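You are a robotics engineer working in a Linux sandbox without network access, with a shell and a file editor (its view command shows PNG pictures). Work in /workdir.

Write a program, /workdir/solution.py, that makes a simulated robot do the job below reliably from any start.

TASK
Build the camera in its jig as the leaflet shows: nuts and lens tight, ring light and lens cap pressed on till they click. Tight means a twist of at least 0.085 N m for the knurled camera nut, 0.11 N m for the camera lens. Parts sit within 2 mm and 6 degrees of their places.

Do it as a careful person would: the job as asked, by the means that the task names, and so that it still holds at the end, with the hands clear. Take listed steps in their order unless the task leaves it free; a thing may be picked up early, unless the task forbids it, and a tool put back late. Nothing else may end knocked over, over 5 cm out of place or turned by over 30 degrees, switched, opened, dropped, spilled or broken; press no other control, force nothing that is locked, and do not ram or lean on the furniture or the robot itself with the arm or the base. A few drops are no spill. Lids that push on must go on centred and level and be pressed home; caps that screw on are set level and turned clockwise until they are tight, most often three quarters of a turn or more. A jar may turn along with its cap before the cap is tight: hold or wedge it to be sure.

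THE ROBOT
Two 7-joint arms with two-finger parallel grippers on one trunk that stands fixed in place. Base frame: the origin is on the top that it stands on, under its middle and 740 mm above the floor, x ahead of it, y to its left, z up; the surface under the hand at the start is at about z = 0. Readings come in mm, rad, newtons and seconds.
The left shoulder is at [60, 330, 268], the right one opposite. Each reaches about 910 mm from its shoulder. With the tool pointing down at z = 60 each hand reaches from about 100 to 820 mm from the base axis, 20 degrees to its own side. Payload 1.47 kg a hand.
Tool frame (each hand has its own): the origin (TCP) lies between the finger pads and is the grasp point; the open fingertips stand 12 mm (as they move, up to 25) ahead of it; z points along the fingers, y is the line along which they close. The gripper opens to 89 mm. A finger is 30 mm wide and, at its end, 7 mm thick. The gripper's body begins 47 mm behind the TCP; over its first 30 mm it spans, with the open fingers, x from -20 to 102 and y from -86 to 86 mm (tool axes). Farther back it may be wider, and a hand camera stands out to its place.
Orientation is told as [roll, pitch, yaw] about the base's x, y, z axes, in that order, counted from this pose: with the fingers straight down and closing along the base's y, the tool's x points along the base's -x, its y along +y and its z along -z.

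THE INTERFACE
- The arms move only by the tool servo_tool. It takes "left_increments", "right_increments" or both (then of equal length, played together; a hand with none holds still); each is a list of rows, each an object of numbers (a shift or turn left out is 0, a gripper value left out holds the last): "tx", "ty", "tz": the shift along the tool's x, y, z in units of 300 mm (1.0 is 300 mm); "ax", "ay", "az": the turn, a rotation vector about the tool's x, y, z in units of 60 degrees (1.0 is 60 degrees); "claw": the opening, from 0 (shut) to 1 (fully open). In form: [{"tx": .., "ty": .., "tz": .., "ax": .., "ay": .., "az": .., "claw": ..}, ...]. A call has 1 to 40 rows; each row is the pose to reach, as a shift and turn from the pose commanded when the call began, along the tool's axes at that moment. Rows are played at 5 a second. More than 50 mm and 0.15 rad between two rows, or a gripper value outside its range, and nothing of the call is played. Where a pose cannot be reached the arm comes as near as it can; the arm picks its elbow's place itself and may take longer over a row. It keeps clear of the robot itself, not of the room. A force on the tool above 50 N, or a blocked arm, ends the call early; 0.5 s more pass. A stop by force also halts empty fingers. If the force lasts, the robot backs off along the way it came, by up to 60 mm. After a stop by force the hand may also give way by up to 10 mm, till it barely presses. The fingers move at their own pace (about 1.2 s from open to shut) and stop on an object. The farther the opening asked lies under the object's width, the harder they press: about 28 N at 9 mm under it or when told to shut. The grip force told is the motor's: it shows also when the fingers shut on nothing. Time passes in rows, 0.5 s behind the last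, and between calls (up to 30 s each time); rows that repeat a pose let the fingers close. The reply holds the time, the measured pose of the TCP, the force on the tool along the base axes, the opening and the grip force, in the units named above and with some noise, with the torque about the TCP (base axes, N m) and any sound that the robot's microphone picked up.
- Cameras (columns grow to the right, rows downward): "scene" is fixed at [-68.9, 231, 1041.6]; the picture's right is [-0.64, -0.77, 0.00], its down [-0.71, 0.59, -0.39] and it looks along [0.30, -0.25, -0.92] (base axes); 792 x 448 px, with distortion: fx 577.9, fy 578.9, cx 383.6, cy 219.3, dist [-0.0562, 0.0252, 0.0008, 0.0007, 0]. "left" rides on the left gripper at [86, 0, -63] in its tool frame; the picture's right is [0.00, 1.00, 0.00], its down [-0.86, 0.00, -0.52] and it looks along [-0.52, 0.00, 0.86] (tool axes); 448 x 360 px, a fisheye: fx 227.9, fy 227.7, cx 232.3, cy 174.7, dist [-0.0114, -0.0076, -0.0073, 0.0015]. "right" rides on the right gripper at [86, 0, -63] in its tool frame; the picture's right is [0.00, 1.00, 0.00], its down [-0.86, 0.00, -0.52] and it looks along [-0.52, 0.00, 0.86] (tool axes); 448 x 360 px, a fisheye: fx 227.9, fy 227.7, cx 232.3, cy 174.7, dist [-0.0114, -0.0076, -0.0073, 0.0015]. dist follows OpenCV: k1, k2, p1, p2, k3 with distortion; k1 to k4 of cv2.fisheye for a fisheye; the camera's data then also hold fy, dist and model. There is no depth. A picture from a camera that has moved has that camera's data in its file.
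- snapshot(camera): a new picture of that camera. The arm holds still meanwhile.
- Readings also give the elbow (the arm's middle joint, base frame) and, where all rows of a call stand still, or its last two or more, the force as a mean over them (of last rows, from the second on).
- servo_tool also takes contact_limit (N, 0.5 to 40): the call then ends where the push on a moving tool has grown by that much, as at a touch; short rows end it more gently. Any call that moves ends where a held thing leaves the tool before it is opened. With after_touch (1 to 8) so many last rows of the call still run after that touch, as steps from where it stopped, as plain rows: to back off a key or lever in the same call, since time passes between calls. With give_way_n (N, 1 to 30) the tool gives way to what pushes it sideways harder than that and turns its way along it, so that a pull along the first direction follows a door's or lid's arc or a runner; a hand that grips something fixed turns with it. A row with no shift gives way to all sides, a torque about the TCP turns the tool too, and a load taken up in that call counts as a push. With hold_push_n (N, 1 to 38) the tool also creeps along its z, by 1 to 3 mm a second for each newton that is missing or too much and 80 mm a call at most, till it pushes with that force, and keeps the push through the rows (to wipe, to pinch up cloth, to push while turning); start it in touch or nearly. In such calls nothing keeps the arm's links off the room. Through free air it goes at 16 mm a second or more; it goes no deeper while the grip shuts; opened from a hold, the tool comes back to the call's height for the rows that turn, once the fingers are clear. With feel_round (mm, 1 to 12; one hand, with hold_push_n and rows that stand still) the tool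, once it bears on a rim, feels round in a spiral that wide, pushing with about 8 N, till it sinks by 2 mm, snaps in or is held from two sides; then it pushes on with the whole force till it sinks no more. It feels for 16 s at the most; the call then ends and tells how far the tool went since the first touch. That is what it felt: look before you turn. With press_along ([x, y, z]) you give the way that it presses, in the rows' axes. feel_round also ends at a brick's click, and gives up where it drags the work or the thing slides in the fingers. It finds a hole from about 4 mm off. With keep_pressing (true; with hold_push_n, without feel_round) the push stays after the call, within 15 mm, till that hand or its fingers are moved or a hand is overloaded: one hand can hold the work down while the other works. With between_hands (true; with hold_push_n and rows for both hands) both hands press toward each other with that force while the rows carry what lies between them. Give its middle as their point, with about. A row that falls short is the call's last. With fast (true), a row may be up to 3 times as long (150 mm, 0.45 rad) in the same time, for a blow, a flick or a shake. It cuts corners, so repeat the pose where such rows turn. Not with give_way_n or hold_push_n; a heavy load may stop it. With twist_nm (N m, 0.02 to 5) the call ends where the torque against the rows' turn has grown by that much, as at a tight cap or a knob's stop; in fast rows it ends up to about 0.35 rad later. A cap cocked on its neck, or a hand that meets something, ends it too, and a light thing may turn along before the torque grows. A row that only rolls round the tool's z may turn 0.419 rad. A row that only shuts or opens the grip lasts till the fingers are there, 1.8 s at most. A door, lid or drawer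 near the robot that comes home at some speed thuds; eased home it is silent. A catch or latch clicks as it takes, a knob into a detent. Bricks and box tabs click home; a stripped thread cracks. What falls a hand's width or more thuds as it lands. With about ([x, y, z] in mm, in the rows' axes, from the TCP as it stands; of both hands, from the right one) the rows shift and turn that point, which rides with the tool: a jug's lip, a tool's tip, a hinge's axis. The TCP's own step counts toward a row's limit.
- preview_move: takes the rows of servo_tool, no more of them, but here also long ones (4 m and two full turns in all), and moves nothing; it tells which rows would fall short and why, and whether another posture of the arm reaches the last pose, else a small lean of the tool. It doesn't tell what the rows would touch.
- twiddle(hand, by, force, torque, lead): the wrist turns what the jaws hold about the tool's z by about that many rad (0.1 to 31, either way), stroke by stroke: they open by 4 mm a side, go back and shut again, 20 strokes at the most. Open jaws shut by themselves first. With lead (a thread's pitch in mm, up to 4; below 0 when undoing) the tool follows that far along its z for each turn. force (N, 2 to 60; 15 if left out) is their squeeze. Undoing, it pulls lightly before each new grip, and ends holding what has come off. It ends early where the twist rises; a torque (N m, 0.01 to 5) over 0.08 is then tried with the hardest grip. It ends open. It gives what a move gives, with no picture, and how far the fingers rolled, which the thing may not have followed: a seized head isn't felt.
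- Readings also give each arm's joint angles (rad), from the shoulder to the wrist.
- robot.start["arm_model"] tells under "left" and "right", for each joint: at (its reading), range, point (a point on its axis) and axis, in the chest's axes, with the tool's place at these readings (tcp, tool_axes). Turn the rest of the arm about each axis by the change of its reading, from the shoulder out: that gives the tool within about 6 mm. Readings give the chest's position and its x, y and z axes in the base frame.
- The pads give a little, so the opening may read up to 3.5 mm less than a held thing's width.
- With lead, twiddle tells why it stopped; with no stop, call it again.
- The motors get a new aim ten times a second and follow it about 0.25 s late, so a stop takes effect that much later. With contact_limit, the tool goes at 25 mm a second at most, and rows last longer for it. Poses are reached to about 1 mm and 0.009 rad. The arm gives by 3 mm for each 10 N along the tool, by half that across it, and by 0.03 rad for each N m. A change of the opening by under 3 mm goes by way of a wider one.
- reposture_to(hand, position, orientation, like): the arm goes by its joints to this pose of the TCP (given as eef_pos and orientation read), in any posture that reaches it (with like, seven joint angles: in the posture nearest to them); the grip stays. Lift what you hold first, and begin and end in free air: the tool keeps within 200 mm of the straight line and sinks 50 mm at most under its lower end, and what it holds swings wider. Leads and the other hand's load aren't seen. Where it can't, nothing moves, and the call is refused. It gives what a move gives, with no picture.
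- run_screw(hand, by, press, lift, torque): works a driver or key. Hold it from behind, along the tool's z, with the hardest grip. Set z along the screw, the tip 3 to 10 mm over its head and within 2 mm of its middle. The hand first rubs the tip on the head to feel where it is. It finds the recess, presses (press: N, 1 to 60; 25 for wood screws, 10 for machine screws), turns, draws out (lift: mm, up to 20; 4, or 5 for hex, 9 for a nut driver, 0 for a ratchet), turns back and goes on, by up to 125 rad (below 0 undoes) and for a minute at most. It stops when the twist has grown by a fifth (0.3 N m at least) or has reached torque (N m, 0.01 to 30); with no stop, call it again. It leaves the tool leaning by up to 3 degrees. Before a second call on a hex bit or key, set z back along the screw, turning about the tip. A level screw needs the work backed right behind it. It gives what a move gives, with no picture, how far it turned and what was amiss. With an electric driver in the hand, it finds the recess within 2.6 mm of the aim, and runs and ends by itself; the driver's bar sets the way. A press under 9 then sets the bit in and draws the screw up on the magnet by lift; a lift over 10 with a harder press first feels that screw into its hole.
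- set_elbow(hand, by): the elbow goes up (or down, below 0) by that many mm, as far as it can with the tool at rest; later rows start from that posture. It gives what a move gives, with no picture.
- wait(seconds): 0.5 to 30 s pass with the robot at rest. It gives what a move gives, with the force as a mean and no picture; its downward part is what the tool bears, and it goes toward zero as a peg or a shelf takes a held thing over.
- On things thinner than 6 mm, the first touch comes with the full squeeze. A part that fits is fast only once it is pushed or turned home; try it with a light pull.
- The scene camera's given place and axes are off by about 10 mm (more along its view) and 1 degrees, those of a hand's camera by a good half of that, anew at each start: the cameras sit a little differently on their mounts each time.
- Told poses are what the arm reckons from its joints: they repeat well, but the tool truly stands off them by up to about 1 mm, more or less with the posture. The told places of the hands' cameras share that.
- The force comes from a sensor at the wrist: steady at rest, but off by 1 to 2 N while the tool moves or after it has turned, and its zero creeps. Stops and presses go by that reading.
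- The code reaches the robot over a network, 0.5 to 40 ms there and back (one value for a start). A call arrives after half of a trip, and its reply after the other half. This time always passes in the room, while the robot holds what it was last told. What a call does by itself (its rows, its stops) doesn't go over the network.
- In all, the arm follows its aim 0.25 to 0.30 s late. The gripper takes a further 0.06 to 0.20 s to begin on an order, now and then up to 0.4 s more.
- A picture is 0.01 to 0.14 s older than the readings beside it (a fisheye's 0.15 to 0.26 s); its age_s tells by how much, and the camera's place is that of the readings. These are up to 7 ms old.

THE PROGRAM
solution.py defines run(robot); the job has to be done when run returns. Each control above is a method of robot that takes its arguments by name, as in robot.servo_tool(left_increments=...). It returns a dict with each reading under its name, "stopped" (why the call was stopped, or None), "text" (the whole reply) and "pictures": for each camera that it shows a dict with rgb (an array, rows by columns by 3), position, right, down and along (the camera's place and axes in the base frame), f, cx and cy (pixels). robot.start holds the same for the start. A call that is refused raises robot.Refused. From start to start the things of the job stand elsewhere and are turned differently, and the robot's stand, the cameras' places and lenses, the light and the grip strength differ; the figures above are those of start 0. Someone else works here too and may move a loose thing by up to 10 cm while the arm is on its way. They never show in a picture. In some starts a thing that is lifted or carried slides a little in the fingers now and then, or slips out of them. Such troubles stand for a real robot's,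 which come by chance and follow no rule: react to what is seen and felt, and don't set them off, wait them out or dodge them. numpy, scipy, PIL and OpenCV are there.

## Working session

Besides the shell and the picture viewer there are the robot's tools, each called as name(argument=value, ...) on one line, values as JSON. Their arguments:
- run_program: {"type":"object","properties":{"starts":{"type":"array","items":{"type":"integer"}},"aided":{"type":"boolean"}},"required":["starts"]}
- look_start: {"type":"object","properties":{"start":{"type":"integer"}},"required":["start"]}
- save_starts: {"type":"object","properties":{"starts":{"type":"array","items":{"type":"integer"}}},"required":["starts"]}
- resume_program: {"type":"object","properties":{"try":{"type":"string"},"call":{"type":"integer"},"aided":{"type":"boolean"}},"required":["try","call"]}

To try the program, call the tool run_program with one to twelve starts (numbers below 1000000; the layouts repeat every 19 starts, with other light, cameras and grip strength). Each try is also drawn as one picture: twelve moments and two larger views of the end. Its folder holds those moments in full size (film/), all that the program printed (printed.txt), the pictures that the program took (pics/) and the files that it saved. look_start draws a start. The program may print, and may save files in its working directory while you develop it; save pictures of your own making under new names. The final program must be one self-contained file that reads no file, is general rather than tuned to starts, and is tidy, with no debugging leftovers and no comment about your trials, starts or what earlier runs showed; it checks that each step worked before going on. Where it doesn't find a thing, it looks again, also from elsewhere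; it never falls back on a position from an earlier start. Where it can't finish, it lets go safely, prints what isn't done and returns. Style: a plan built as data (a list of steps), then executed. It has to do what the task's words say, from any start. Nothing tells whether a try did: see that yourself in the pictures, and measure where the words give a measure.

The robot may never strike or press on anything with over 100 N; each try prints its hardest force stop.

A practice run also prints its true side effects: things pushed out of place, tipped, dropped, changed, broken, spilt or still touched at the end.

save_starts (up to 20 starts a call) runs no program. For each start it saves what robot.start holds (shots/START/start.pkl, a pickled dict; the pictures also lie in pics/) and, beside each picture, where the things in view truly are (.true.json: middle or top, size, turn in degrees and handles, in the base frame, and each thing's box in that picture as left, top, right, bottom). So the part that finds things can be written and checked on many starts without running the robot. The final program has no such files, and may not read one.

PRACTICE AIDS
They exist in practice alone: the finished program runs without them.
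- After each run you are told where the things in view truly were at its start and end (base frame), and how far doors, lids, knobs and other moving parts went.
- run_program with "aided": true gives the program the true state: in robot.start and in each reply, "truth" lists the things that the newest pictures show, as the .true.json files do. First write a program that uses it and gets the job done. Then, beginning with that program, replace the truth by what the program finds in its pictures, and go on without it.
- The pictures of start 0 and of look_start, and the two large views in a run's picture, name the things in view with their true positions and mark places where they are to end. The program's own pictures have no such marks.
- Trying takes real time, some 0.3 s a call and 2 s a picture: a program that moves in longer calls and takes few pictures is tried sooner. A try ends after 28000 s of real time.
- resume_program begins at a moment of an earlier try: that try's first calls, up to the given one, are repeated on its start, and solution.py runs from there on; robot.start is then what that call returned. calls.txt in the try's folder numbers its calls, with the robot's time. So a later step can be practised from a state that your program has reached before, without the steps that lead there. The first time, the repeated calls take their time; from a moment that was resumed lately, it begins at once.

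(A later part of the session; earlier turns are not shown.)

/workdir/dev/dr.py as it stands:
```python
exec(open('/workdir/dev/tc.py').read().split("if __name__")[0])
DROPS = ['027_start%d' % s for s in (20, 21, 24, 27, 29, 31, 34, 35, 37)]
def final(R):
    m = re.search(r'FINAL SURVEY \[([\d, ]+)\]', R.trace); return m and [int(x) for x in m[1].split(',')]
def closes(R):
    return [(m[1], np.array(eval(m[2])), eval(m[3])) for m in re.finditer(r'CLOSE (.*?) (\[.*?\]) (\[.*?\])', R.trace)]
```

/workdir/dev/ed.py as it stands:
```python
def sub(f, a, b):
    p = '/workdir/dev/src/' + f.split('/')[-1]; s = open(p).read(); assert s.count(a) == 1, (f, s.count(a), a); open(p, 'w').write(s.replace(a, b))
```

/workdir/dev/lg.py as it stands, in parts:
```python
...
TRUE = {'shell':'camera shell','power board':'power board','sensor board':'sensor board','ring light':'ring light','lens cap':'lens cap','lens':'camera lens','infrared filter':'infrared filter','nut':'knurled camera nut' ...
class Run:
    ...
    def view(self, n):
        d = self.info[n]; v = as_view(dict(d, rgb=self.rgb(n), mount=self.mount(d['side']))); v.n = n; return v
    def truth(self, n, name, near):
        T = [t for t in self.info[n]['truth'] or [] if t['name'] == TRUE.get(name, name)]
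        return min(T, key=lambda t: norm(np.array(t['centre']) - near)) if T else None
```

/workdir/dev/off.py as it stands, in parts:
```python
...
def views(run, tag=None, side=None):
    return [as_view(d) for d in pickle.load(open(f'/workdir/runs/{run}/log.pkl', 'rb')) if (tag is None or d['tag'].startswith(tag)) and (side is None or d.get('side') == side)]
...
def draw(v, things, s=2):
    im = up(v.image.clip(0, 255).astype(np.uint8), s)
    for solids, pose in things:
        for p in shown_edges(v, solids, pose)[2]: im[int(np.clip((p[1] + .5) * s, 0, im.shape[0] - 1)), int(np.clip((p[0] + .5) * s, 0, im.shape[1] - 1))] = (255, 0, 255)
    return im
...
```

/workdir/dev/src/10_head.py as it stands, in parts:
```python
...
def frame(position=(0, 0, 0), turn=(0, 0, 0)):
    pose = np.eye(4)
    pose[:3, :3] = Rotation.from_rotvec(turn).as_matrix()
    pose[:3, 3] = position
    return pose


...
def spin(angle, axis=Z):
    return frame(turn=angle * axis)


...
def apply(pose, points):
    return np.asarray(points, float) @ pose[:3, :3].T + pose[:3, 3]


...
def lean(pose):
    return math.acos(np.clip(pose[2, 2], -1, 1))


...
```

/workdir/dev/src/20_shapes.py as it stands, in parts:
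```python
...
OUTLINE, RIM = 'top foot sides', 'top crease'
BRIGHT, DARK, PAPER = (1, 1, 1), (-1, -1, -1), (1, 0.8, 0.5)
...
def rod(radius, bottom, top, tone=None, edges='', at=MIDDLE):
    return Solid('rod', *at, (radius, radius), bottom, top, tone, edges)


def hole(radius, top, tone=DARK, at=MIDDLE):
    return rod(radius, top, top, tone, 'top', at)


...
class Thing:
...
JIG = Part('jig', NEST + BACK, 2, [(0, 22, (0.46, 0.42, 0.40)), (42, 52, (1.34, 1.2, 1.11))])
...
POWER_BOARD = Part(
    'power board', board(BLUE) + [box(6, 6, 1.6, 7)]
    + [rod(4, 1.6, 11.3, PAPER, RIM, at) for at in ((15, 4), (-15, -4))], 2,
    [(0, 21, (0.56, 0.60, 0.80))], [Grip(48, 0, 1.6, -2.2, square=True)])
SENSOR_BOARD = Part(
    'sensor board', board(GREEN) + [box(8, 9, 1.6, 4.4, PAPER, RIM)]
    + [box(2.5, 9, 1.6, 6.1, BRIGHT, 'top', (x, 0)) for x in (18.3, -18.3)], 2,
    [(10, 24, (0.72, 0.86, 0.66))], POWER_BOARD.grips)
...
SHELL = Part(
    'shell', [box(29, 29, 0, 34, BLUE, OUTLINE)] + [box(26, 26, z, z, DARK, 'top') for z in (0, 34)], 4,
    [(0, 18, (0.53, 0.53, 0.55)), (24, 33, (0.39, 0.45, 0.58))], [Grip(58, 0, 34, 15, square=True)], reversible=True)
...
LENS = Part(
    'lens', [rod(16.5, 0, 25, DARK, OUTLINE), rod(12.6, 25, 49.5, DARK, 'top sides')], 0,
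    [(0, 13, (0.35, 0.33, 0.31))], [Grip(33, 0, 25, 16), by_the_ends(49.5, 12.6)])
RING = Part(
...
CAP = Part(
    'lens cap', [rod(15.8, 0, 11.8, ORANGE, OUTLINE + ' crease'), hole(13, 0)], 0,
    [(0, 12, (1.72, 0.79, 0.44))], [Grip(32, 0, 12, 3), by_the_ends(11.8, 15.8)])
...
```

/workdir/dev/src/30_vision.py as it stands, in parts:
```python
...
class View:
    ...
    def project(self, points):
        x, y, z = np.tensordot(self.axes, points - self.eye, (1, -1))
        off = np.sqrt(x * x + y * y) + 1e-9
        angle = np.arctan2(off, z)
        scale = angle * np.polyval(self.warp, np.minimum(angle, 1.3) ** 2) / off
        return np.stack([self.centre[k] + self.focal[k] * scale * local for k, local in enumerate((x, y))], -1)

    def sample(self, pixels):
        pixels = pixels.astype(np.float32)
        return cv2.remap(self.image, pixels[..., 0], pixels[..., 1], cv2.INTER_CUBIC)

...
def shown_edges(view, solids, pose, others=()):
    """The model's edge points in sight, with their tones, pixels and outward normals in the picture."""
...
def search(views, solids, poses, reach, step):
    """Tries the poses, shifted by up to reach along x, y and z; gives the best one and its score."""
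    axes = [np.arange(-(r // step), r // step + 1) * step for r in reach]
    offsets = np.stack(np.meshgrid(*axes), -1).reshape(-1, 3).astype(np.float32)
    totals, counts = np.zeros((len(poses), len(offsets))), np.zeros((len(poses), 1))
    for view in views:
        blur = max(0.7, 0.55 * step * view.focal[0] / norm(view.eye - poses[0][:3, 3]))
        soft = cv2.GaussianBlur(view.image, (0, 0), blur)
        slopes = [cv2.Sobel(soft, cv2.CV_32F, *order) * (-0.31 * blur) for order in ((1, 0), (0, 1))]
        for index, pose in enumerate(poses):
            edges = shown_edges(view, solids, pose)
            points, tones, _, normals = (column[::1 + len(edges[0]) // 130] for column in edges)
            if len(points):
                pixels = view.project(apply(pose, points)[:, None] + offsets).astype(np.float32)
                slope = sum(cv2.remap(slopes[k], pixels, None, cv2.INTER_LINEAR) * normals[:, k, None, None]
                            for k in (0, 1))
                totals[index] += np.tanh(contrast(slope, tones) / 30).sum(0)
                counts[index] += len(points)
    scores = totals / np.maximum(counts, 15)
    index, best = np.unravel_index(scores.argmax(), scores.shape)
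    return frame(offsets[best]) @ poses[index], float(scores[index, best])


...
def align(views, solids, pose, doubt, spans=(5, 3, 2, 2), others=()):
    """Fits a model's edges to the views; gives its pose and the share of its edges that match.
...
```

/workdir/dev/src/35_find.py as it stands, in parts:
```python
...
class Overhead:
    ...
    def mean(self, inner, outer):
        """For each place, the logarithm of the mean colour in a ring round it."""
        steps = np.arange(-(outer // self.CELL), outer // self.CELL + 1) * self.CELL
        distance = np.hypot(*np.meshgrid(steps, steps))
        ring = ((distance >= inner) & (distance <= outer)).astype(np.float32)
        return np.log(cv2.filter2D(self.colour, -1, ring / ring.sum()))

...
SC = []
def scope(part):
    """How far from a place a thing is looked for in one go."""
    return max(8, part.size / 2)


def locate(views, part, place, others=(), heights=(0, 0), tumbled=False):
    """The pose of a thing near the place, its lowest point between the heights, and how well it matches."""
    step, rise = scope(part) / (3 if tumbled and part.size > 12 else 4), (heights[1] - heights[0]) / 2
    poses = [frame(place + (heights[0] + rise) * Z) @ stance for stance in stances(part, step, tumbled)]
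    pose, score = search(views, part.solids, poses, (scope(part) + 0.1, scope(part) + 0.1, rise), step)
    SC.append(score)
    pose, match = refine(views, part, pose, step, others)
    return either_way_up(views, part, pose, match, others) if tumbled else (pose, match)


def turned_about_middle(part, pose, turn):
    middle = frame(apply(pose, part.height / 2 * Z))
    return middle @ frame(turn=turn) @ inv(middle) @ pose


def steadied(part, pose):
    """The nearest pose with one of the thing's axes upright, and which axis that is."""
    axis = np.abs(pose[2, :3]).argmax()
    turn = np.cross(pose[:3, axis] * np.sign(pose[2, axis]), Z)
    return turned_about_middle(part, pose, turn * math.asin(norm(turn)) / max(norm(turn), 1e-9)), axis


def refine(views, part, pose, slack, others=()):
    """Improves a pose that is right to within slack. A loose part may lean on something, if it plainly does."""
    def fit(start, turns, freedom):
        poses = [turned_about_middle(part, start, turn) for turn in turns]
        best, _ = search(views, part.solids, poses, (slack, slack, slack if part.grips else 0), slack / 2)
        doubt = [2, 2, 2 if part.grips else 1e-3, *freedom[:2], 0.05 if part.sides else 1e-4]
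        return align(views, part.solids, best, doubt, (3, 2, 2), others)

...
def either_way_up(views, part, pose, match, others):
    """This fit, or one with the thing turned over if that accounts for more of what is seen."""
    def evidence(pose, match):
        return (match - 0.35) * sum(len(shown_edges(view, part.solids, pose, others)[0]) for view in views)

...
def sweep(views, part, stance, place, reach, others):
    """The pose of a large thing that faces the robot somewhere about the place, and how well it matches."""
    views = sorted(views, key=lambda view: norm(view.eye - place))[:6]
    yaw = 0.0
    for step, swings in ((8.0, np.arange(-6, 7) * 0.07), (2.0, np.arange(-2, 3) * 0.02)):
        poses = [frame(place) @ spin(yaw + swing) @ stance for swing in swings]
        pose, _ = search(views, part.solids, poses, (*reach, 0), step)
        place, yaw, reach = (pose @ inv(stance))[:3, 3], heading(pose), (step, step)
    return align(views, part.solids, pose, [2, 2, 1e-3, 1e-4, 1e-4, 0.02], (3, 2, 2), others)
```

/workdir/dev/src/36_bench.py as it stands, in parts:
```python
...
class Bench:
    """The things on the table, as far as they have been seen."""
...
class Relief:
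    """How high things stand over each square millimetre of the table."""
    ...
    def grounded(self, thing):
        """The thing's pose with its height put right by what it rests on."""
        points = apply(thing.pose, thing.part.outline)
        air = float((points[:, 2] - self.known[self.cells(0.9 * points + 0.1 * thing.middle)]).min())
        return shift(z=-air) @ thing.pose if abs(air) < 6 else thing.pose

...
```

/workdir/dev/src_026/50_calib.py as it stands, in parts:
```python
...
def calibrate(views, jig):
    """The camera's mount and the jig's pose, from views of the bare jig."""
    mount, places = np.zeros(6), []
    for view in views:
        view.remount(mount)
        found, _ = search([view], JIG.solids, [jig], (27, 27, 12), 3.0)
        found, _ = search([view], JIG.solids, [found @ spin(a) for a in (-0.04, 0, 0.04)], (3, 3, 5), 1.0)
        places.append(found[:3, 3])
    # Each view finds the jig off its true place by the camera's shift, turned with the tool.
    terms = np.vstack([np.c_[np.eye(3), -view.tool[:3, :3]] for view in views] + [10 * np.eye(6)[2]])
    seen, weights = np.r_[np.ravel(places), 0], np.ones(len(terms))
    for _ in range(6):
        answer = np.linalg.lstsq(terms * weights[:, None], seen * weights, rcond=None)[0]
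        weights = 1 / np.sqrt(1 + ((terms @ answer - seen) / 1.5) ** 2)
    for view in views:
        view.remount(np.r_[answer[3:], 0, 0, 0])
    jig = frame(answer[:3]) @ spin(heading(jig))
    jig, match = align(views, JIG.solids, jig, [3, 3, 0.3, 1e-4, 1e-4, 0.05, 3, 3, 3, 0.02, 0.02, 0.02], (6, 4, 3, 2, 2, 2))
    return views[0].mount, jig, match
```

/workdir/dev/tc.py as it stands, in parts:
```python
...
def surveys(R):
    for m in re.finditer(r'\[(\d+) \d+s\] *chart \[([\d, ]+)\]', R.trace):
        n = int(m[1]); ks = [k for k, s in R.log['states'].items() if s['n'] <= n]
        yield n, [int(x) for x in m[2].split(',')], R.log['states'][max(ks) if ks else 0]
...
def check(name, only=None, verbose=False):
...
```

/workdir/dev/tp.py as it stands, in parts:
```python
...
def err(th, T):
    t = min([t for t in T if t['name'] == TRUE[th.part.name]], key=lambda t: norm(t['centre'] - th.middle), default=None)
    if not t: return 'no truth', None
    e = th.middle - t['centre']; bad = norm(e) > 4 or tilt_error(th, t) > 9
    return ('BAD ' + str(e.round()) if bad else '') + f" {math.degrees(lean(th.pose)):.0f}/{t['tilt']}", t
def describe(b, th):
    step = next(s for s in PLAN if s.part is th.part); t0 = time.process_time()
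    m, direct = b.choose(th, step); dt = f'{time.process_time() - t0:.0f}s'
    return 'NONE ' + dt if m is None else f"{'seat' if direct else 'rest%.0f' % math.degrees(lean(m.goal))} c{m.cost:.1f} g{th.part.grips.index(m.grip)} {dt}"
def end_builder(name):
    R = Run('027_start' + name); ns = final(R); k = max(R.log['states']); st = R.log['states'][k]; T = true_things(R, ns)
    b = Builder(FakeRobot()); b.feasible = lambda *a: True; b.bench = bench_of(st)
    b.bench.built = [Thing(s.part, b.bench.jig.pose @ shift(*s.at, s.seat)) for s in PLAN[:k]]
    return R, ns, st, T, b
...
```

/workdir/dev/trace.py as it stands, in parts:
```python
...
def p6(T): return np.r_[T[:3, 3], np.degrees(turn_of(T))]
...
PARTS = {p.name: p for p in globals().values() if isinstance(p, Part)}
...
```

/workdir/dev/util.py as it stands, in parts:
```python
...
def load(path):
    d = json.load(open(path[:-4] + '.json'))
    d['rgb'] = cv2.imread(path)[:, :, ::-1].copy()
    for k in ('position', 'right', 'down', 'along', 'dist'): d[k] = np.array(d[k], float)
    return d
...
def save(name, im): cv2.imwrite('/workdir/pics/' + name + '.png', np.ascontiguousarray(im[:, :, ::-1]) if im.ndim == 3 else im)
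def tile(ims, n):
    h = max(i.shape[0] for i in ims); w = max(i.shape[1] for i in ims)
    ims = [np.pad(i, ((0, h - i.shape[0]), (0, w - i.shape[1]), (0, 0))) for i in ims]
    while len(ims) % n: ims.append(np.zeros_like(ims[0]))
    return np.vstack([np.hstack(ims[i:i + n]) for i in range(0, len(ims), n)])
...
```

```bash
cd /workdir/dev; export OMP_NUM_THREADS=1; V=1 timeout 570 python tq.py 20:498 21:475 34:469 35:487 35:476 31:418 | awk '/off/{ if (++n > 400) next } {print}' | awk '!/off/ || $0 ~ /m (0\.[4-9]|1\.)/ || /len/ || ++k % 3 == 0' | cut -c1-120
```

```text
      off [-19.  -7.] U sc 0.09 m 0.09 err [-25.  -9.  17.] lean 0 2 [ 0. 16.]
      off [-19.  11.] U sc 0.18 m 0.12 err [-27.  20.  19.] lean 0 2 [ 0. 16.]
      off [-19.  29.] U sc 0.18 m 0.59 err [-17.  40.   2.] lean 19 2 [ 0. 16.]
      off [1. 0.] T sc 0.75 m 0.57 err [-0. -1. -1.] lean 90 2 [ 0. 16.]
      off [-1. -7.] T sc 0.74 m 0.57 err [-0. -1. -1.] lean 90 2 [ 0. 16.]
      off [17. -7.] T sc 0.32 m 0.21 err [6. 1. 5.] lean 90 2 [ 0. 16.]
      off [-1. 11.] T sc 0.65 m 0.54 err [ 0. -1.  0.] lean 90 2 [ 0. 16.]
20:498 nut BAD [-17.  40.   2.] 19/90 right 0.57 wrong 0.59 124 38s
      off [-21.   1.] U sc 0.41 m 0.17 err [-9. -7.  7.] lean 13 2 [ 0. 16.]
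      off [11. -9.] U sc 0.47 m 0.16 err [ -1. -11.  22.] lean 11 2 [ 0. 16.]
      off [-25.  -3.] T sc 0.77 m 0.24 err [-17.   2.   1.] lean 110 2 [ 0. 16.]
      off [ 3. -3.] T sc 0.74 m 0.20 err [-5.  7. -2.] lean 111 2 [ 0. 16.]
21:475 lens NOT FOUND right 0.20 wrong 0.37 58 46s
      off [ -8. -15.] U sc 0.39 m 0.11 err [ -1. -11.  10.] lean 0 2 [ 5. 16.]
      off [ -5. -10.] T sc 0.85 m 0.31 err [1. 1. 2.] lean 90 2 [ 5. 16.]
      off [20. 12.] T sc 0.85 m 0.25 err [ 2. -2. -1.] lean 123 2 [ 5. 16.]
      off [20. 40.] T sc 0.46 m 0.65 err [-0. -0. -1.] lean 99 2 [ 0. 16.]
      off [-8. 40.] T sc 0.53 m 0.64 err [-0. -0. -1.] lean 99 2 [ 0. 16.]
      off [-36. -71.] T sc 0.84 m 1.00 err [-21. -85.   7.] lean 139 1 [ 5. 18.]
34:469 lens  99/99 right 0.65 wrong 1.00 54 44s
      off [ 2. -7.] U sc 0.95 m 0.83 err [-0. -0.  0.] lean 0 2 [ 0. 16.]
35:487 lens cap BAD [-0. -0.  0.] 0/180 right 0.83 wrong 0.08 4 2s
      off [  1. -17.] U sc 0.48 m 0.22 err [  1. -14.   4.] lean 6 2 [ 0. 16.]
      off [-22.   4.] U sc 0.20 m 0.23 err [-8. -6. 11.] lean 22 2 [ 0. 16.]
      off [  1. -17.] T sc 0.74 m 0.52 err [0. 1. 2.] lean 65 2 [ 0. 16.]
      off [6. 4.] T sc 0.78 m 0.51 err [0. 1. 1.] lean 65 2 [ 0. 16.]
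      off [ 34. -80.] T sc 0.58 m 0.53 err [ 72. -84.  -2.] lean 87 1 [ 5. 16.]
35:476 lens  65/66 right 0.52 wrong 0.53 58 54s
      off [ 1. -4.] U sc 0.45 m 0.47 err [1. 0. 2.] lean 0 2 [ 0. 16.]
      off [-6. 14.] U sc 0.39 m 0.48 err [1. 0. 2.] lean 0 2 [ 0. 16.]
      off [ 21. -13.] U sc 0.34 m 0.15 err [20. -7. 10.] lean 0 2 [ 0. 16.]
      off [ -6. -13.] U sc 0.44 m 0.48 err [1. 0. 2.] lean 0 2 [ 0. 16.]
      off [ 1. -4.] T sc 0.45 m 0.67 err [ 1.  0. -3.] lean 180 2 [ 0. 16.]
31:418 sensor board BAD [ 1.  0. -3.] 180/166 right 0.67 wrong 0.30 11 7s
```

View /workdir/pics/a.png

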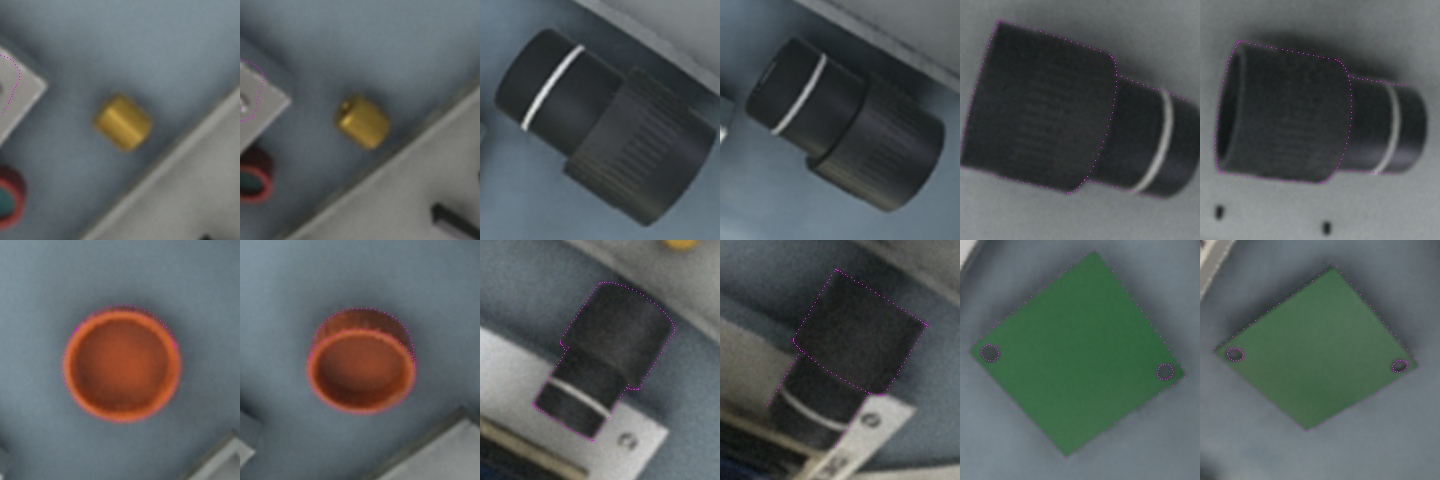

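```bash
cd /workdir/dev
cat > tmp.py <<'EOF'
exec(open('/workdir/dev/tp.py').read().split("if __name__")[0])
R, ns, st, T, b = end_builder('35'); nm, c, cs = next(x for x in closes(R) if x[2][0] == 487); V = [R.view(n) for n in cs]
pose, m = refine(V, CAP, frame(c - 6 * Z), 5); f, mf = refine(V, CAP, pose @ CAP.flip, 2); print(p6(pose), m, p6(f), mf)
print([sum(len(shown_edges(v, CAP.solids, p)[0]) for v in V) for p in (pose, f)])
ims = []
for v in V:
    for p in (pose, f):
        im = draw(v, [(CAP.solids, p)], 6); u = (v.project(c) * 6).astype(int); ims.append(im[u[1] - 220:u[1] + 220, u[0] - 220:u[0] + 220])
save('a', tile(ims, 4))
EOF
python tmp.py
```

```text
[406.95 -45.17   0.4   -0.     0.    -0.  ] 0.8259524571084839 [ 406.97  -45.19   11.78  123.91 -123.79   -5.29] 0.6678458832056932
[232, 345]
```

View /workdir/pics/a.png

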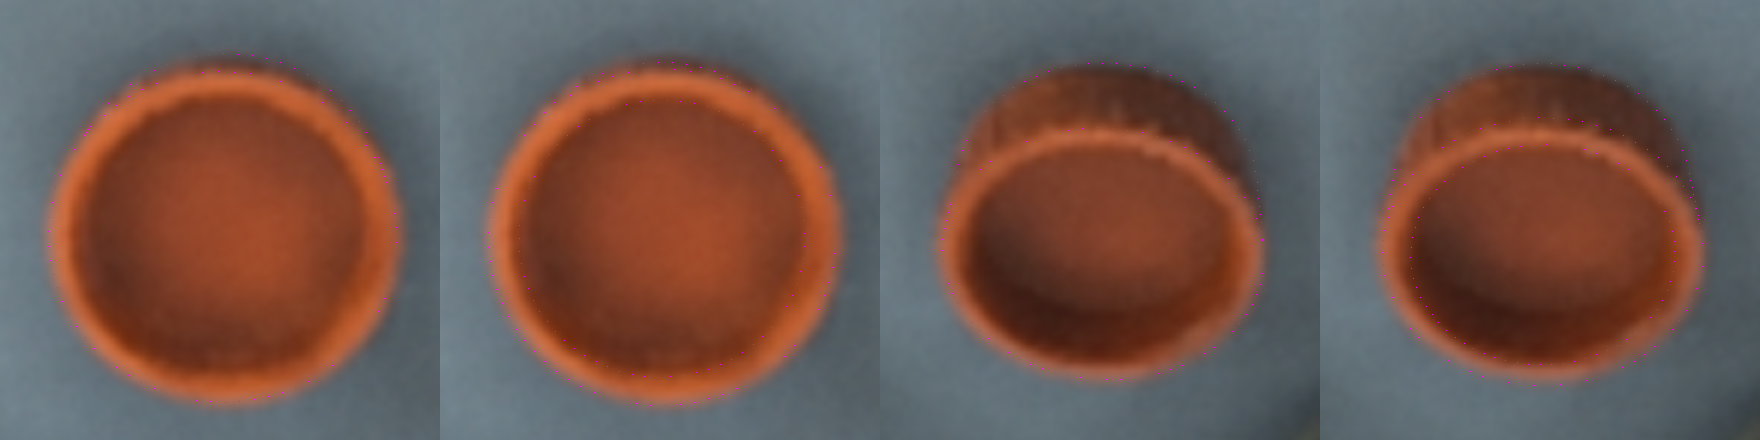

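```bash
cd /workdir/dev; cat > tmp.py <<'EOF'
exec(open('/workdir/dev/tp.py').read().split("if __name__")[0])
R, ns, st, T, b = end_builder('35'); nm, c, cs = next(x for x in closes(R) if x[2][0] == 487); V = [R.view(n) for n in cs]
pose, m = refine(V, CAP, frame(c - 6 * Z), 5)
for r in (13, 13.2, 13.4, 13.6, 13.8):
    C = replace(CAP, solids=[CAP.solids[0], hole(r, 0)]); f, mf = refine(V, C, pose @ CAP.flip, 2); print(r, lean(f), mf)
# lens white ring on lying lenses
for name, n0 in (('24', 500), ('34', 469), ('20', 503)):
    R, ns, st, T, b = end_builder(name); nm, c, cs = next(x for x in closes(R) if x[2][0] == n0); V = [R.view(n) for n in cs]
    pose, m = locate(V, LENS, c * [1, 1, 0], (), (0, 16), True); print(name, m, math.degrees(lean(pose)))
    if m < .5: continue
    for v in V:
        e = apply(inv(pose), v.eye); d = e[:2] / norm(e[:2]) * 12.6; zs = np.arange(35, 44, .5)
        print((v.sample(v.project(apply(pose, np.c_[np.tile(d, (len(zs), 1)), zs]))[None])[0].mean(1)).round().astype(int))
print(np.arange(35, 44, .5))
EOF
python tmp.py
```

```text
13 3.038820861222731 0.6678458832056932
13.2 3.0537487571982083 0.7266634152483492
13.4 3.084114339391608 0.8288145084041416
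13.6 3.1415912718736454 0.8045907473918179
13.8 3.1415912010513822 0.7960142578954642
24 0.7774086378737541 98.04680910862264
[ 68  68  68  70  68  65  76 142 209 222 174  95  61  67  67  66  65  64]
[ 47  48  49  49  45  52  88 146 187 189 139  81  53  50  53  54  55  55]
34 0.2574483521844573 89.99998290204435
20 0.4146885699825134 90.00000722553752
[35.  35.5 36.  36.5 37.  37.5 38.  38.5 39.  39.5 40.  40.5 41.  41.5 42.  42.5 43.  43.5]
```

```bash
cd /workdir/dev; cat > tmp.py <<'EOF'
import pickle, numpy as np, collections
rows = pickle.load(open('/tmp/rows_20.pkl','rb')) + pickle.load(open('/tmp/rows_29.pkl','rb'))
D = collections.defaultdict(list)
for n, t, sc, m, e, dt in rows: D[n].append((sc, m, e, t))
for n, v in D.items():
    v = np.array(v); r = v[(v[:,2] < 4) & (v[:,1] > .42)]; w = v[(v[:,2] > 8) & (v[:,1] > .42)]
    print(n, len(v), 'right sc', np.sort(r[:,0]).round(2)[:12], 'wrong sc/m', w[:, :2].round(2).tolist(), 'share sc>.3: %.2f' % (v[:,0] > .3).mean())
EOF
python tmp.py
```

```text
sensor board 70 right sc [0.39 0.44 0.45 0.45 0.49 0.58 0.58] wrong sc/m [] share sc>.3: 0.87
shell 7 right sc [0.37 0.43 0.53 0.54 0.63 0.81] wrong sc/m [] share sc>.3: 1.00
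front plate 56 right sc [0.72 0.8  0.81 0.81 0.82 0.87] wrong sc/m [[0.53, 0.44], [0.74, 0.45], [0.71, 0.55], [0.73, 0.43], [0.78, 0.6], [0.78, 0.51], [0.8, 0.62], [0.86, 0.49]] share sc>.3: 1.00
infrared filter 231 right sc [0.71 0.71 0.76 0.89 0.89 0.89 0.91] wrong sc/m [[0.54, 0.47], [0.28, 0.45]] share sc>.3: 0.29
nut 537 right sc [0.35 0.65 0.65 0.66 0.66 0.74 0.75 0.78 0.79 0.79 0.81 0.9 ] wrong sc/m [[0.18, 0.59], [0.89, 0.86], [0.68, 0.62], [0.08, 0.94], [0.39, 0.62], [0.25, 0.47], [0.53, 0.46], [0.26, 0.63]] share sc>.3: 0.12
lens 194 right sc [0.46 0.53 0.71 0.74 0.78 0.82 0.87] wrong sc/m [[0.89, 0.62], [0.84, 1.0], [0.58, 0.53]] share sc>.3: 0.58
lens cap 12 right sc [0.8  0.86 0.95 0.95] wrong sc/m [] share sc>.3: 0.58
ring light 3 right sc [0.33 0.35 0.38] wrong sc/m [] share sc>.3: 1.00
power board 2 right sc [0.6  0.75] wrong sc/m [] share sc>.3: 1.00
spacer 14 right sc [0.85 0.91] wrong sc/m [[0.54, 0.62]] share sc>.3: 0.79
```

```bash
cd /workdir/dev; cat > tmp.py <<'EOF'
from ed import sub
sub('20_shapes.py', "hole(13, 0)], 0,", "hole(13.5, 0)], 0,")
sub('20_shapes.py', """    'lens', [rod(16.5, 0, 25, DARK, OUTLINE), rod(12.6, 25, 49.5, DARK, 'top sides')], 0,
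""", """    'lens', [rod(16.5, 0, 25, DARK, OUTLINE), rod(12.6, 25, 49.5, DARK, 'top sides'),
             rod(12.6, 38.4, 40.1, BRIGHT, 'foot crease')], 0,
""")
sub('30_vision.py', '''    """Tries the poses, shifted by up to reach along x, y and z; gives the best one and its score."""''',
 '''    """Tries the poses, shifted by up to reach along x, y and z; gives each at its best shift, the best first."""''')
sub('30_vision.py', '''    index, best = np.unravel_index(scores.argmax(), scores.shape)
    return frame(offsets[best]) @ poses[index], float(scores[index, best])
''', '''    return [frame(offsets[scores[index].argmax()]) @ poses[index] for index in np.argsort(-scores.max(1))]
''')
sub('35_find.py', "SC = []\n", "")
sub('35_find.py', '''    pose, score = search(views, part.solids, poses, (scope(part) + 0.1, scope(part) + 0.1, rise), step)
    SC.append(score)
    pose, match = refine(views, part, pose, step, others)
    return either_way_up(views, part, pose, match, others) if tumbled else (pose, match)
''', '''    poses = search(views, part.solids, poses, (scope(part) + 0.1, scope(part) + 0.1, rise), step)
    fits = [refine(views, part, pose, step, others) for pose in poses[:3 if tumbled and part.size > 12 else 1]]
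    pose, match = max(fits, key=lambda fit: fit[1])
    if part.grips and match > 0.35:
        pose, match = either_way_up(views, part, pose, match, others)
    return pose, match * min(1, edges_in_sight(views, part, pose, others) / 100)


def edges_in_sight(views, part, pose, others):
    return sum(len(shown_edges(view, part.solids, pose, others)[0]) for view in views)
''')
sub('35_find.py', "(match - 0.35) * sum(len(shown_edges(view, part.solids, pose, others)[0]) for view in views)", "(match - 0.35) * edges_in_sight(views, part, pose, others)")
sub('35_find.py', "best, _ = search(views, part.solids, poses, (slack, slack, slack if part.grips else 0), slack / 2)", "best = search(views, part.solids, poses, (slack, slack, slack if part.grips else 0), slack / 2)[0]")
sub('35_find.py', "pose, _ = search(views, part.solids, poses, (*reach, 0), step)", "pose = search(views, part.solids, poses, (*reach, 0), step)[0]")
sub('50_calib.py', "found, _ = search([view], JIG.solids, [jig], (27, 27, 12), 3.0)", "found = search([view], JIG.solids, [jig], (27, 27, 12), 3.0)[0]")
sub('50_calib.py', "found, _ = search([view], JIG.solids, [found @ spin(a) for a in (-0.04, 0, 0.04)], (3, 3, 5), 1.0)", "found = search([view], JIG.solids, [found @ spin(a) for a in (-0.04, 0, 0.04)], (3, 3, 5), 1.0)[0]")
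EOF
python tmp.py; grep -n "search(" src/*.py | wc -l
export OMP_NUM_THREADS=1 OPENBLAS_NUM_THREADS=1
(python tq.py 20:498 20:503 20:509 21 24 27 37 > o1.txt 2>&1 &) ; timeout 570 python tq.py 29 31 34:432 34:464 34:469 35 > o2.txt 2>&1; cat o1.txt o2.txt
```

```text
8
20:498 nut  90/90 right 0.57 wrong 0.28 124 74s
20:503 lens  99/99 right 0.75 wrong 0.21 11 11s
20:509 lens cap  0/0 right 0.93 wrong 0.00 1 2s
21:453 sensor board  10/10 right 0.70 wrong 0.29 6 10s
21:459 front plate  10/10 right 0.93 wrong 0.00 1 3s
21:465 infrared filter  0/0 right 0.74 wrong 0.47 7 5s
21:470 nut  0/180 right 0.74 wrong 0.00 1 1s
21:475 lens  98/99 right 0.76 wrong 0.27 28 26s
24:475 shell  4/4 right 0.80 wrong 0.00 1 2s
24:481 front plate  6/6 right 0.90 wrong 0.17 2 4s
24:489 infrared filter  0/0 right 0.77 wrong 0.00 1 2s
24:495 nut  0/0 right 0.76 wrong 0.86 63 27s
24:500 lens  98/99 right 0.83 wrong 0.31 30 30s
27:471 shell  8/7 right 0.81 wrong 0.00 1 2s
27:477 ring light  17/17 right 0.77 wrong 0.00 1 2s
27:482 lens cap  9/9 right 0.83 wrong 0.00 1 2s
37:469 shell  17/17 right 0.82 wrong 0.00 1 2s
37:474 front plate  19/19 right 0.85 wrong 0.00 1 3s
37:480 infrared filter  90/90 right 0.69 wrong 0.32 124 88s
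37:486 lens  0/0 right 0.63 wrong 0.00 1 2s
37:492 lens cap  20/20 right 0.91 wrong 0.27 6 5s
29:406 power board  4/4 right 0.65 wrong 0.00 1 5s
29:412 spacer  90/90 right 0.60 wrong 0.38 130 76s
29:418 spacer  90/90 right 0.71 wrong 0.20 2 2s
29:423 shell BAD [ 3.  4. -0.] 5/5 right 0.74 wrong 0.00 1 2s
29:429 front plate  7/7 right 0.90 wrong 0.00 1 3s
29:434 nut  90/90 right 0.56 wrong 0.26 123 67s
31:418 sensor board BAD [ 1.  0. -3.] 180/166 right 0.67 wrong 0.00 1 2s
31:423 shell  14/14 right 0.63 wrong 0.00 1 2s
31:429 front plate  9/8 right 0.93 wrong 0.00 1 3s
31:434 infrared filter  90/90 right 0.72 wrong 0.45 67 37s
31:439 nut  90/90 right 0.65 wrong 0.25 117 64s
31:444 lens  180/180 right 0.90 wrong 0.00 1 2s
34:432 power board  19/20 right 0.76 wrong 0.00 1 3s
34:464 nut  0/0 right 0.82 wrong 0.46 106 67s
34:469 lens  99/99 right 0.69 wrong 0.27 54 104s
35:470 nut  90/90 right 0.65 wrong 0.39 3 2s
```

```bash
cd /workdir/dev
export OMP_NUM_THREADS=1 OPENBLAS_NUM_THREADS=1
cat > tc1.py <<'EOF'
exec(open('/workdir/dev/tc.py').read().split("if __name__")[0])
for name in sys.argv[1:]: check(name, [next(surveys(Run(name)))[0]])
EOF
(python tc1.py 026_start{3,10,11,12,14,15,17,18} 025_start{1,2,5,6,8,13,16} > o1.txt 2>&1 &)
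cat > tmp.py <<'EOF'
exec(open('/workdir/dev/tp.py').read().split("if __name__")[0])
ims = []
for name, n0, part in (('29', 423, SHELL), ('31', 418, SENSOR_BOARD)):
    R, ns, st, T, b = end_builder(name); nm, c, cs = next(x for x in closes(R) if x[2][0] == n0); V = [R.view(n) for n in cs]
    pose, m = locate(V, part, c * [1, 1, 0], (), (0, 16), False); print(p6(pose), m, Thing(part, pose).middle, R.truth(cs[0], part.name, c), c)
    for k in range(2):
        pose, m = refine(V, part, pose, 5); print(p6(pose), m, math.degrees(lean(pose)))
    for v in V:
        im = draw(v, [(part.solids, pose)], 2); u = (v.project(c) * 2).astype(int); u = np.clip(u, 200, [896 - 200, 720 - 200]); ims.append(im[u[1] - 200:u[1] + 200, u[0] - 200:u[0] + 200])
save('a', tile(ims, 4))
EOF
python tmp.py
```

```text
[310.54  78.69   7.73  -5.19   0.21   6.08] 0.7282728108342676 [310.51  80.23  24.66] {'name': 'camera shell', 'centre': [311.0, 80.0, 25.0], 'size': [58.0, 58.0, 34.0], 'yaw': -84.0, 'tilt': 5, 'foot_top_z': [5.0, 45.0]} [308.  76.  25.]
[310.54  78.69   7.74  -5.19   0.21   6.07] 0.740605394785368 5.19121478780691
[310.54  78.69   7.72  -5.18   0.21   6.07] 0.7290824174971893 5.179307977322745
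[ 257.79   24.04    5.51 -177.47   30.08   -0.  ] 0.6692810847715509 [257.79  24.04   2.46] {'name': 'sensor board', 'centre': [257.0, 24.0, 5.0], 'size': [48.0, 48.0, 6.0], 'yaw': -109.0, 'tilt': 166, 'foot_top_z': [-4.0, 14.0]} [257.  24.   5.]
[ 257.79   24.05    5.5  -177.46   30.11   -0.  ] 0.6641435630844293 179.99994379989982
[ 257.8    24.04    5.52 -177.47   30.06   -0.  ] 0.676962168667291 179.99994578033173
```

View /workdir/pics/a.png

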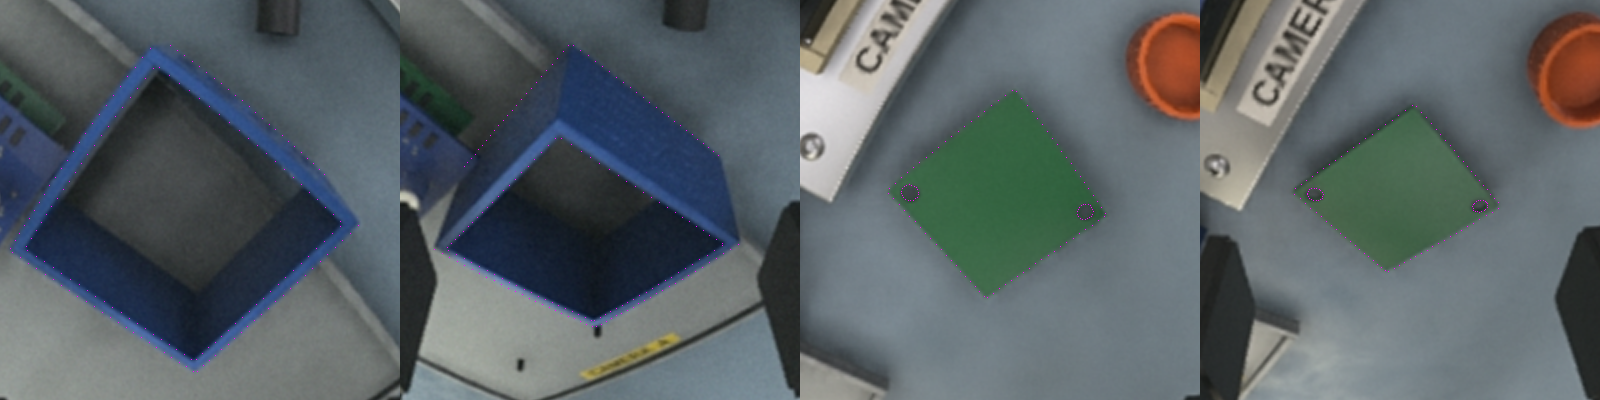

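```bash
cd /workdir/dev; export OMP_NUM_THREADS=1; cat > tmp.py <<'EOF'
exec(open('/workdir/dev/tp.py').read().split("if __name__")[0])
for name, n0, part in (('31', 418, SENSOR_BOARD), ('20', 477, SENSOR_BOARD), ('21', 453, SENSOR_BOARD), ('29', 406, POWER_BOARD)):
    R, ns, st, T, b = end_builder(name); nm, c, cs = next(x for x in closes(R) if x[2][0] == n0); V = [R.view(n) for n in cs]
    pose, m = locate(V, part, c * [1, 1, 0], (), (0, 22), False); print(name, m, math.degrees(lean(pose)), R.truth(cs[0], part.name, c)['tilt'])
    pose = steadied(part, pose)[0]; out = []
    for a in np.arange(8) * math.pi / 4:
        p = turned_about_middle(part, pose, .2 * np.array([math.cos(a), math.sin(a), 0]))
        p = search(V, part.solids, [p], (5, 5, 5), 2.5)[0]
        p, m = align(V, part.solids, p, [2, 2, 2, .1, .1, .05], (3, 2, 2)); out.append('%.0f:%.2f' % (math.degrees(lean(p)), m))
    print(out)
EOF
python tmp.py; cat o1.txt
```

```text
31 0.6692810847715509 179.99994685301914 166
['179:0.69', '179:0.68', '172:0.49', '170:0.42', '179:0.64', '179:0.68', '177:0.55', '179:0.66']
20 0.6861765913808056 7.951202401292456 8
['10:0.32', '8:0.33', '9:0.41', '8:0.68', '8:0.69', '8:0.68', '8:0.66', '8:0.66']
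21 0.6964796319494508 10.087147089749186 10
['4:0.53', '4:0.52', '10:0.69', '10:0.70', '10:0.70', '10:0.68', '10:0.68', '10:0.70']
29 0.6565587983697462 3.7254553577701497 4
['4:0.65', '4:0.66', '4:0.65', '4:0.65', '7:0.27', '12:0.25', '3:0.40', '3:0.58']
```

```bash
cd /workdir/dev; cat o1.txt; ps aux | grep -E "python t" | head
```

```text
026_start3 | 77 | 47s | missing | []
026_start10 | 77 | 35s | missing | [] | front plate [ 235.78 -270.26    3.3 ] err [-0.22  0.74 -8.7 ] lean 180/0
agent     7541  0.0  0.0   4320  2660 ?        S    14:59   0:00 grep -E python t
```

```bash
cd /workdir/dev; cat > tmp.py <<'EOF'
from ed import sub
sub('35_find.py', '''    if part.grips and match > 0.35:
''', '''    if match > 0.35 and (tumbled or norm(views[0].eye - place) < 300):
''')
EOF
python tmp.py; export OMP_NUM_THREADS=1 OPENBLAS_NUM_THREADS=1
setsid nohup python tc1.py 026_start{10,11,12,14,15,17,18,23} 025_start{1,2,5,6,8,13,16} > o1.txt 2>&1 < /dev/null &
cat > tpl.py <<'EOF'
# planner on the drop experiment's end states, each dropped part alone with the furniture
exec(open('/workdir/dev/tp.py').read().split("if __name__")[0])
for name in sys.argv[1:]:
    name, *n0 = name.split(':'); R, ns, st, T, b = end_builder(name)
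    L, b.bench.clutter = pickle.load(open(f'/workdir/dev/end_{name}.pkl', 'rb')); furniture = [Thing(PARTS[n], p) for n, p in L if not PARTS[n].grips]
    b.bench.clutter = b.bench.clutter[np.abs(b.bench.clutter[:, 1] - b.bench.jig.pose[1, 3]) > 380]
    for nm, c, cs in closes(R):
        part = next(p for p in PARTS.values() if TRUE.get(p.name) == nm)
        if n0 and cs[0] != int(n0[0]) or part.name not in st['waiting']: continue
        V = [R.view(n) for n in cs]; t = R.truth(cs[0], part.name, c); c = np.array(t['centre'])
        pose, m = max([locate(V, part, c * [1, 1, 0], (), (max(0, c[2] - part.size - 6), c[2]), tb) for tb in (False, True)[:1 + (t['tilt'] > 15)]], key=lambda f: f[1])
        th = Thing(part, pose); b.bench.loose = furniture + [th]; b.relief = Relief(b.bench)
        print(f'{name}:{cs[0]}', part.name, (th.middle - b.bench.jig.pose[:3, 3]).round(), err(th, [t])[0], 'air %.1f' % (th.pose - Relief(b.bench, th).grounded(th))[2, 3], describe(b, th), flush=True)
EOF
timeout 560 python tpl.py 20 21 24 27 29; cat o1.txt
```

```text
20:477 sensor board [ 68. 121.  11.]  8/8 air -0.7 seat c5.3 g0 2s
20:482 shell [  2. 144.  30.]  18/18 air -0.3 seat c0.8 g0 1s
20:487 front plate [  7. 106.  16.]  10/11 air -4.2 seat c1.3 g0 2s
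20:493 infrared filter [  9. -80.   6.]  0/0 air -0.5 seat c2.6 g0 3s
20:498 nut [ 58. -95.   6.]  90/90 air -0.8 seat c3.5 g0 9s
20:503 lens [ -50. -161.   22.]  99/99 air 0.3 rest0 c3.2 g0 6s
20:509 lens cap [-16. -60.  20.]  0/0 air -1.1 seat c0.7 g0 3s
21:453 sensor board [-1. 54. 22.]  10/10 air -0.4 seat c3.8 g0 1s
21:459 front plate [  23. -132.   19.]  10/10 air -0.9 seat c1.3 g0 3s
21:465 infrared filter [ 44. -78.   6.]  0/0 air -0.2 seat c2.2 g0 3s
21:470 nut [123. 101.   7.]  0/180 air -0.8 seat c1.1 g0 3s
21:475 lens [-79. -91.  17.]  98/99 air 0.8 seat c3.7 g0 5s
24:475 shell [-12. 142.  24.]  4/4 air -0.6 seat c0.4 g0 1s
24:481 front plate [ 108. -212.   15.]  6/6 air -0.2 seat c1.4 g0 3s
24:489 infrared filter [-52. -20.  22.]  0/0 air 0.4 seat c1.9 g0 3s
24:495 nut [-10. -64.  22.]  0/0 air -0.8 seat c0.7 g0 2s
24:500 lens [-155. -139.   17.]  98/99 air 0.3 rest0 c3.9 g0 4s
27:471 shell [ 92. 275.  29.]  8/7 air -2.0 seat c0.5 g0 1s
27:477 ring light [  34. -166.   18.]  17/17 air -0.8 seat c1.0 g0 2s
27:482 lens cap [ -45. -129.   13.]  9/9 air -0.5 seat c0.9 g0 2s
29:406 power board [ 58. 184.  26.]  4/4 air 3.5 seat c2.7 g0 1s
29:412 spacer [24. 91.  5.]  90/90 air -0.7 seat c5.3 g0 6s
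29:418 spacer [-64.  59.   5.]  90/90 air -0.2 rest90 c3.3 g1 12s
29:423 shell [  6. 150.  25.]  5/5 air -0.1 seat c0.5 g0 1s
29:429 front plate [ -42. -123.   15.]  7/7 air 0.2 seat c2.0 g0 3s
29:434 nut [ -0. -77.   5.]  90/90 air -1.9 rest90 c4.1 g1 10s
bash: line 205: setsid: command not found
026_start11 | 79 | 49s | missing | []
026_start12 | 77 | 59s | missing | [] | front plate [ 318.25 -147.55    7.95] err [ 0.25  0.45 -6.05] lean 175/6
026_start14 | 77 | 47s | missing | [] | front plate [ 410.09 -465.54   -0.8 ] err [ 1.09  0.46 -7.8 ] lean 180/0
026_start15 | 77 | 39s | missing | []
```

```bash
cd /workdir/dev; ps aux | grep "tc1.py" | grep -v grep | awk '{print $2, $11, $12, $13}'
```

```text
(no output)
```

```bash
cd /workdir/dev; kill 7497; export OMP_NUM_THREADS=1 OPENBLAS_NUM_THREADS=1
nohup python tc1.py 026_start{10,12,14,17,18,23} 025_start{1,2,5,6,8,13,16} > o1.txt 2>&1 < /dev/null &
timeout 560 python tpl.py 31 34 35 37; cat o1.txt
```

```text
31:418 sensor board [-98.  44.   2.] BAD [ 1.  0. -3.] 180/166 air -0.6 rest70 c6.6 g0 7s
31:423 shell [-19. 120.  23.]  14/14 air -0.5 seat c0.6 g0 1s
31:429 front plate [  1. -78.  22.]  9/8 air 1.0 seat c1.4 g0 2s
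31:434 infrared filter [  64. -129.   15.]  90/90 air -0.0 rest90 c3.0 g1 11s
31:439 nut [ -95. -100.    7.]  90/90 air -0.5 seat c3.6 g0 6s
31:444 lens [ 249. -259.   24.]  180/180 air -0.5 rest90 c3.1 g0 16s
34:432 power board [39. 38. 29.]  19/20 air -0.6 seat c4.1 g0 2s
34:438 spacer [75. 76.  5.]  90/90 air -0.1 seat c5.6 g0 4s
34:443 sensor board [30. 89. 10.]  17/18 air 0.0 seat c4.9 g0 2s
34:448 shell [ -1. 113.  29.]  11/10 air -0.1 seat c0.5 g0 1s
34:453 front plate [-84.  12.  15.]  16/16 air 0.4 seat c1.8 g0 2s
34:459 infrared filter [-114.  -34.   10.]  90/90 air -0.1 seat c3.3 g0 4s
34:464 nut [-5. -0. 38.]  0/0 air -0.8 seat c1.2 g0 2s
34:469 lens [   8. -183.   22.]  99/99 air 0.5 rest0 c2.8 g0 2s
34:474 ring light [ 31. -83.  16.]  23/23 air -0.1 seat c1.1 g0 2s
35:470 nut [ -37. -171.   12.]  90/90 air -0.1 seat c3.1 g0 7s
35:476 lens [-13. -78.  26.]  66/66 air 1.2 rest0 c3.5 g0 6s
35:481 ring light [-62.  39.  20.]  19/19 air 0.9 seat c1.2 g0 2s
35:487 lens cap [102. -76.   6.]  177/180 air -0.5 rest90 c4.8 g0 27s
37:469 shell [-44. 106.  24.]  17/17 air -0.4 seat c0.6 g0 1s
37:474 front plate [-77.  -1.  16.]  19/19 air 0.6 seat c2.0 g0 2s
37:480 infrared filter [ -10. -258.   14.]  90/90 air -1.1 seat c3.1 g0 7s
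37:486 lens [-14. -58.  40.]  0/0 air 0.1 seat c0.7 g0 2s
37:492 lens cap [  42. -171.   16.]  20/20 air 0.0 seat c2.3 g0 3s
026_start10 | 77 | 28s | missing | []
026_start12 | 77 | 40s | missing | []
026_start14 | 77 | 34s | missing | []
026_start17 | 77 | 96s | missing | []
```

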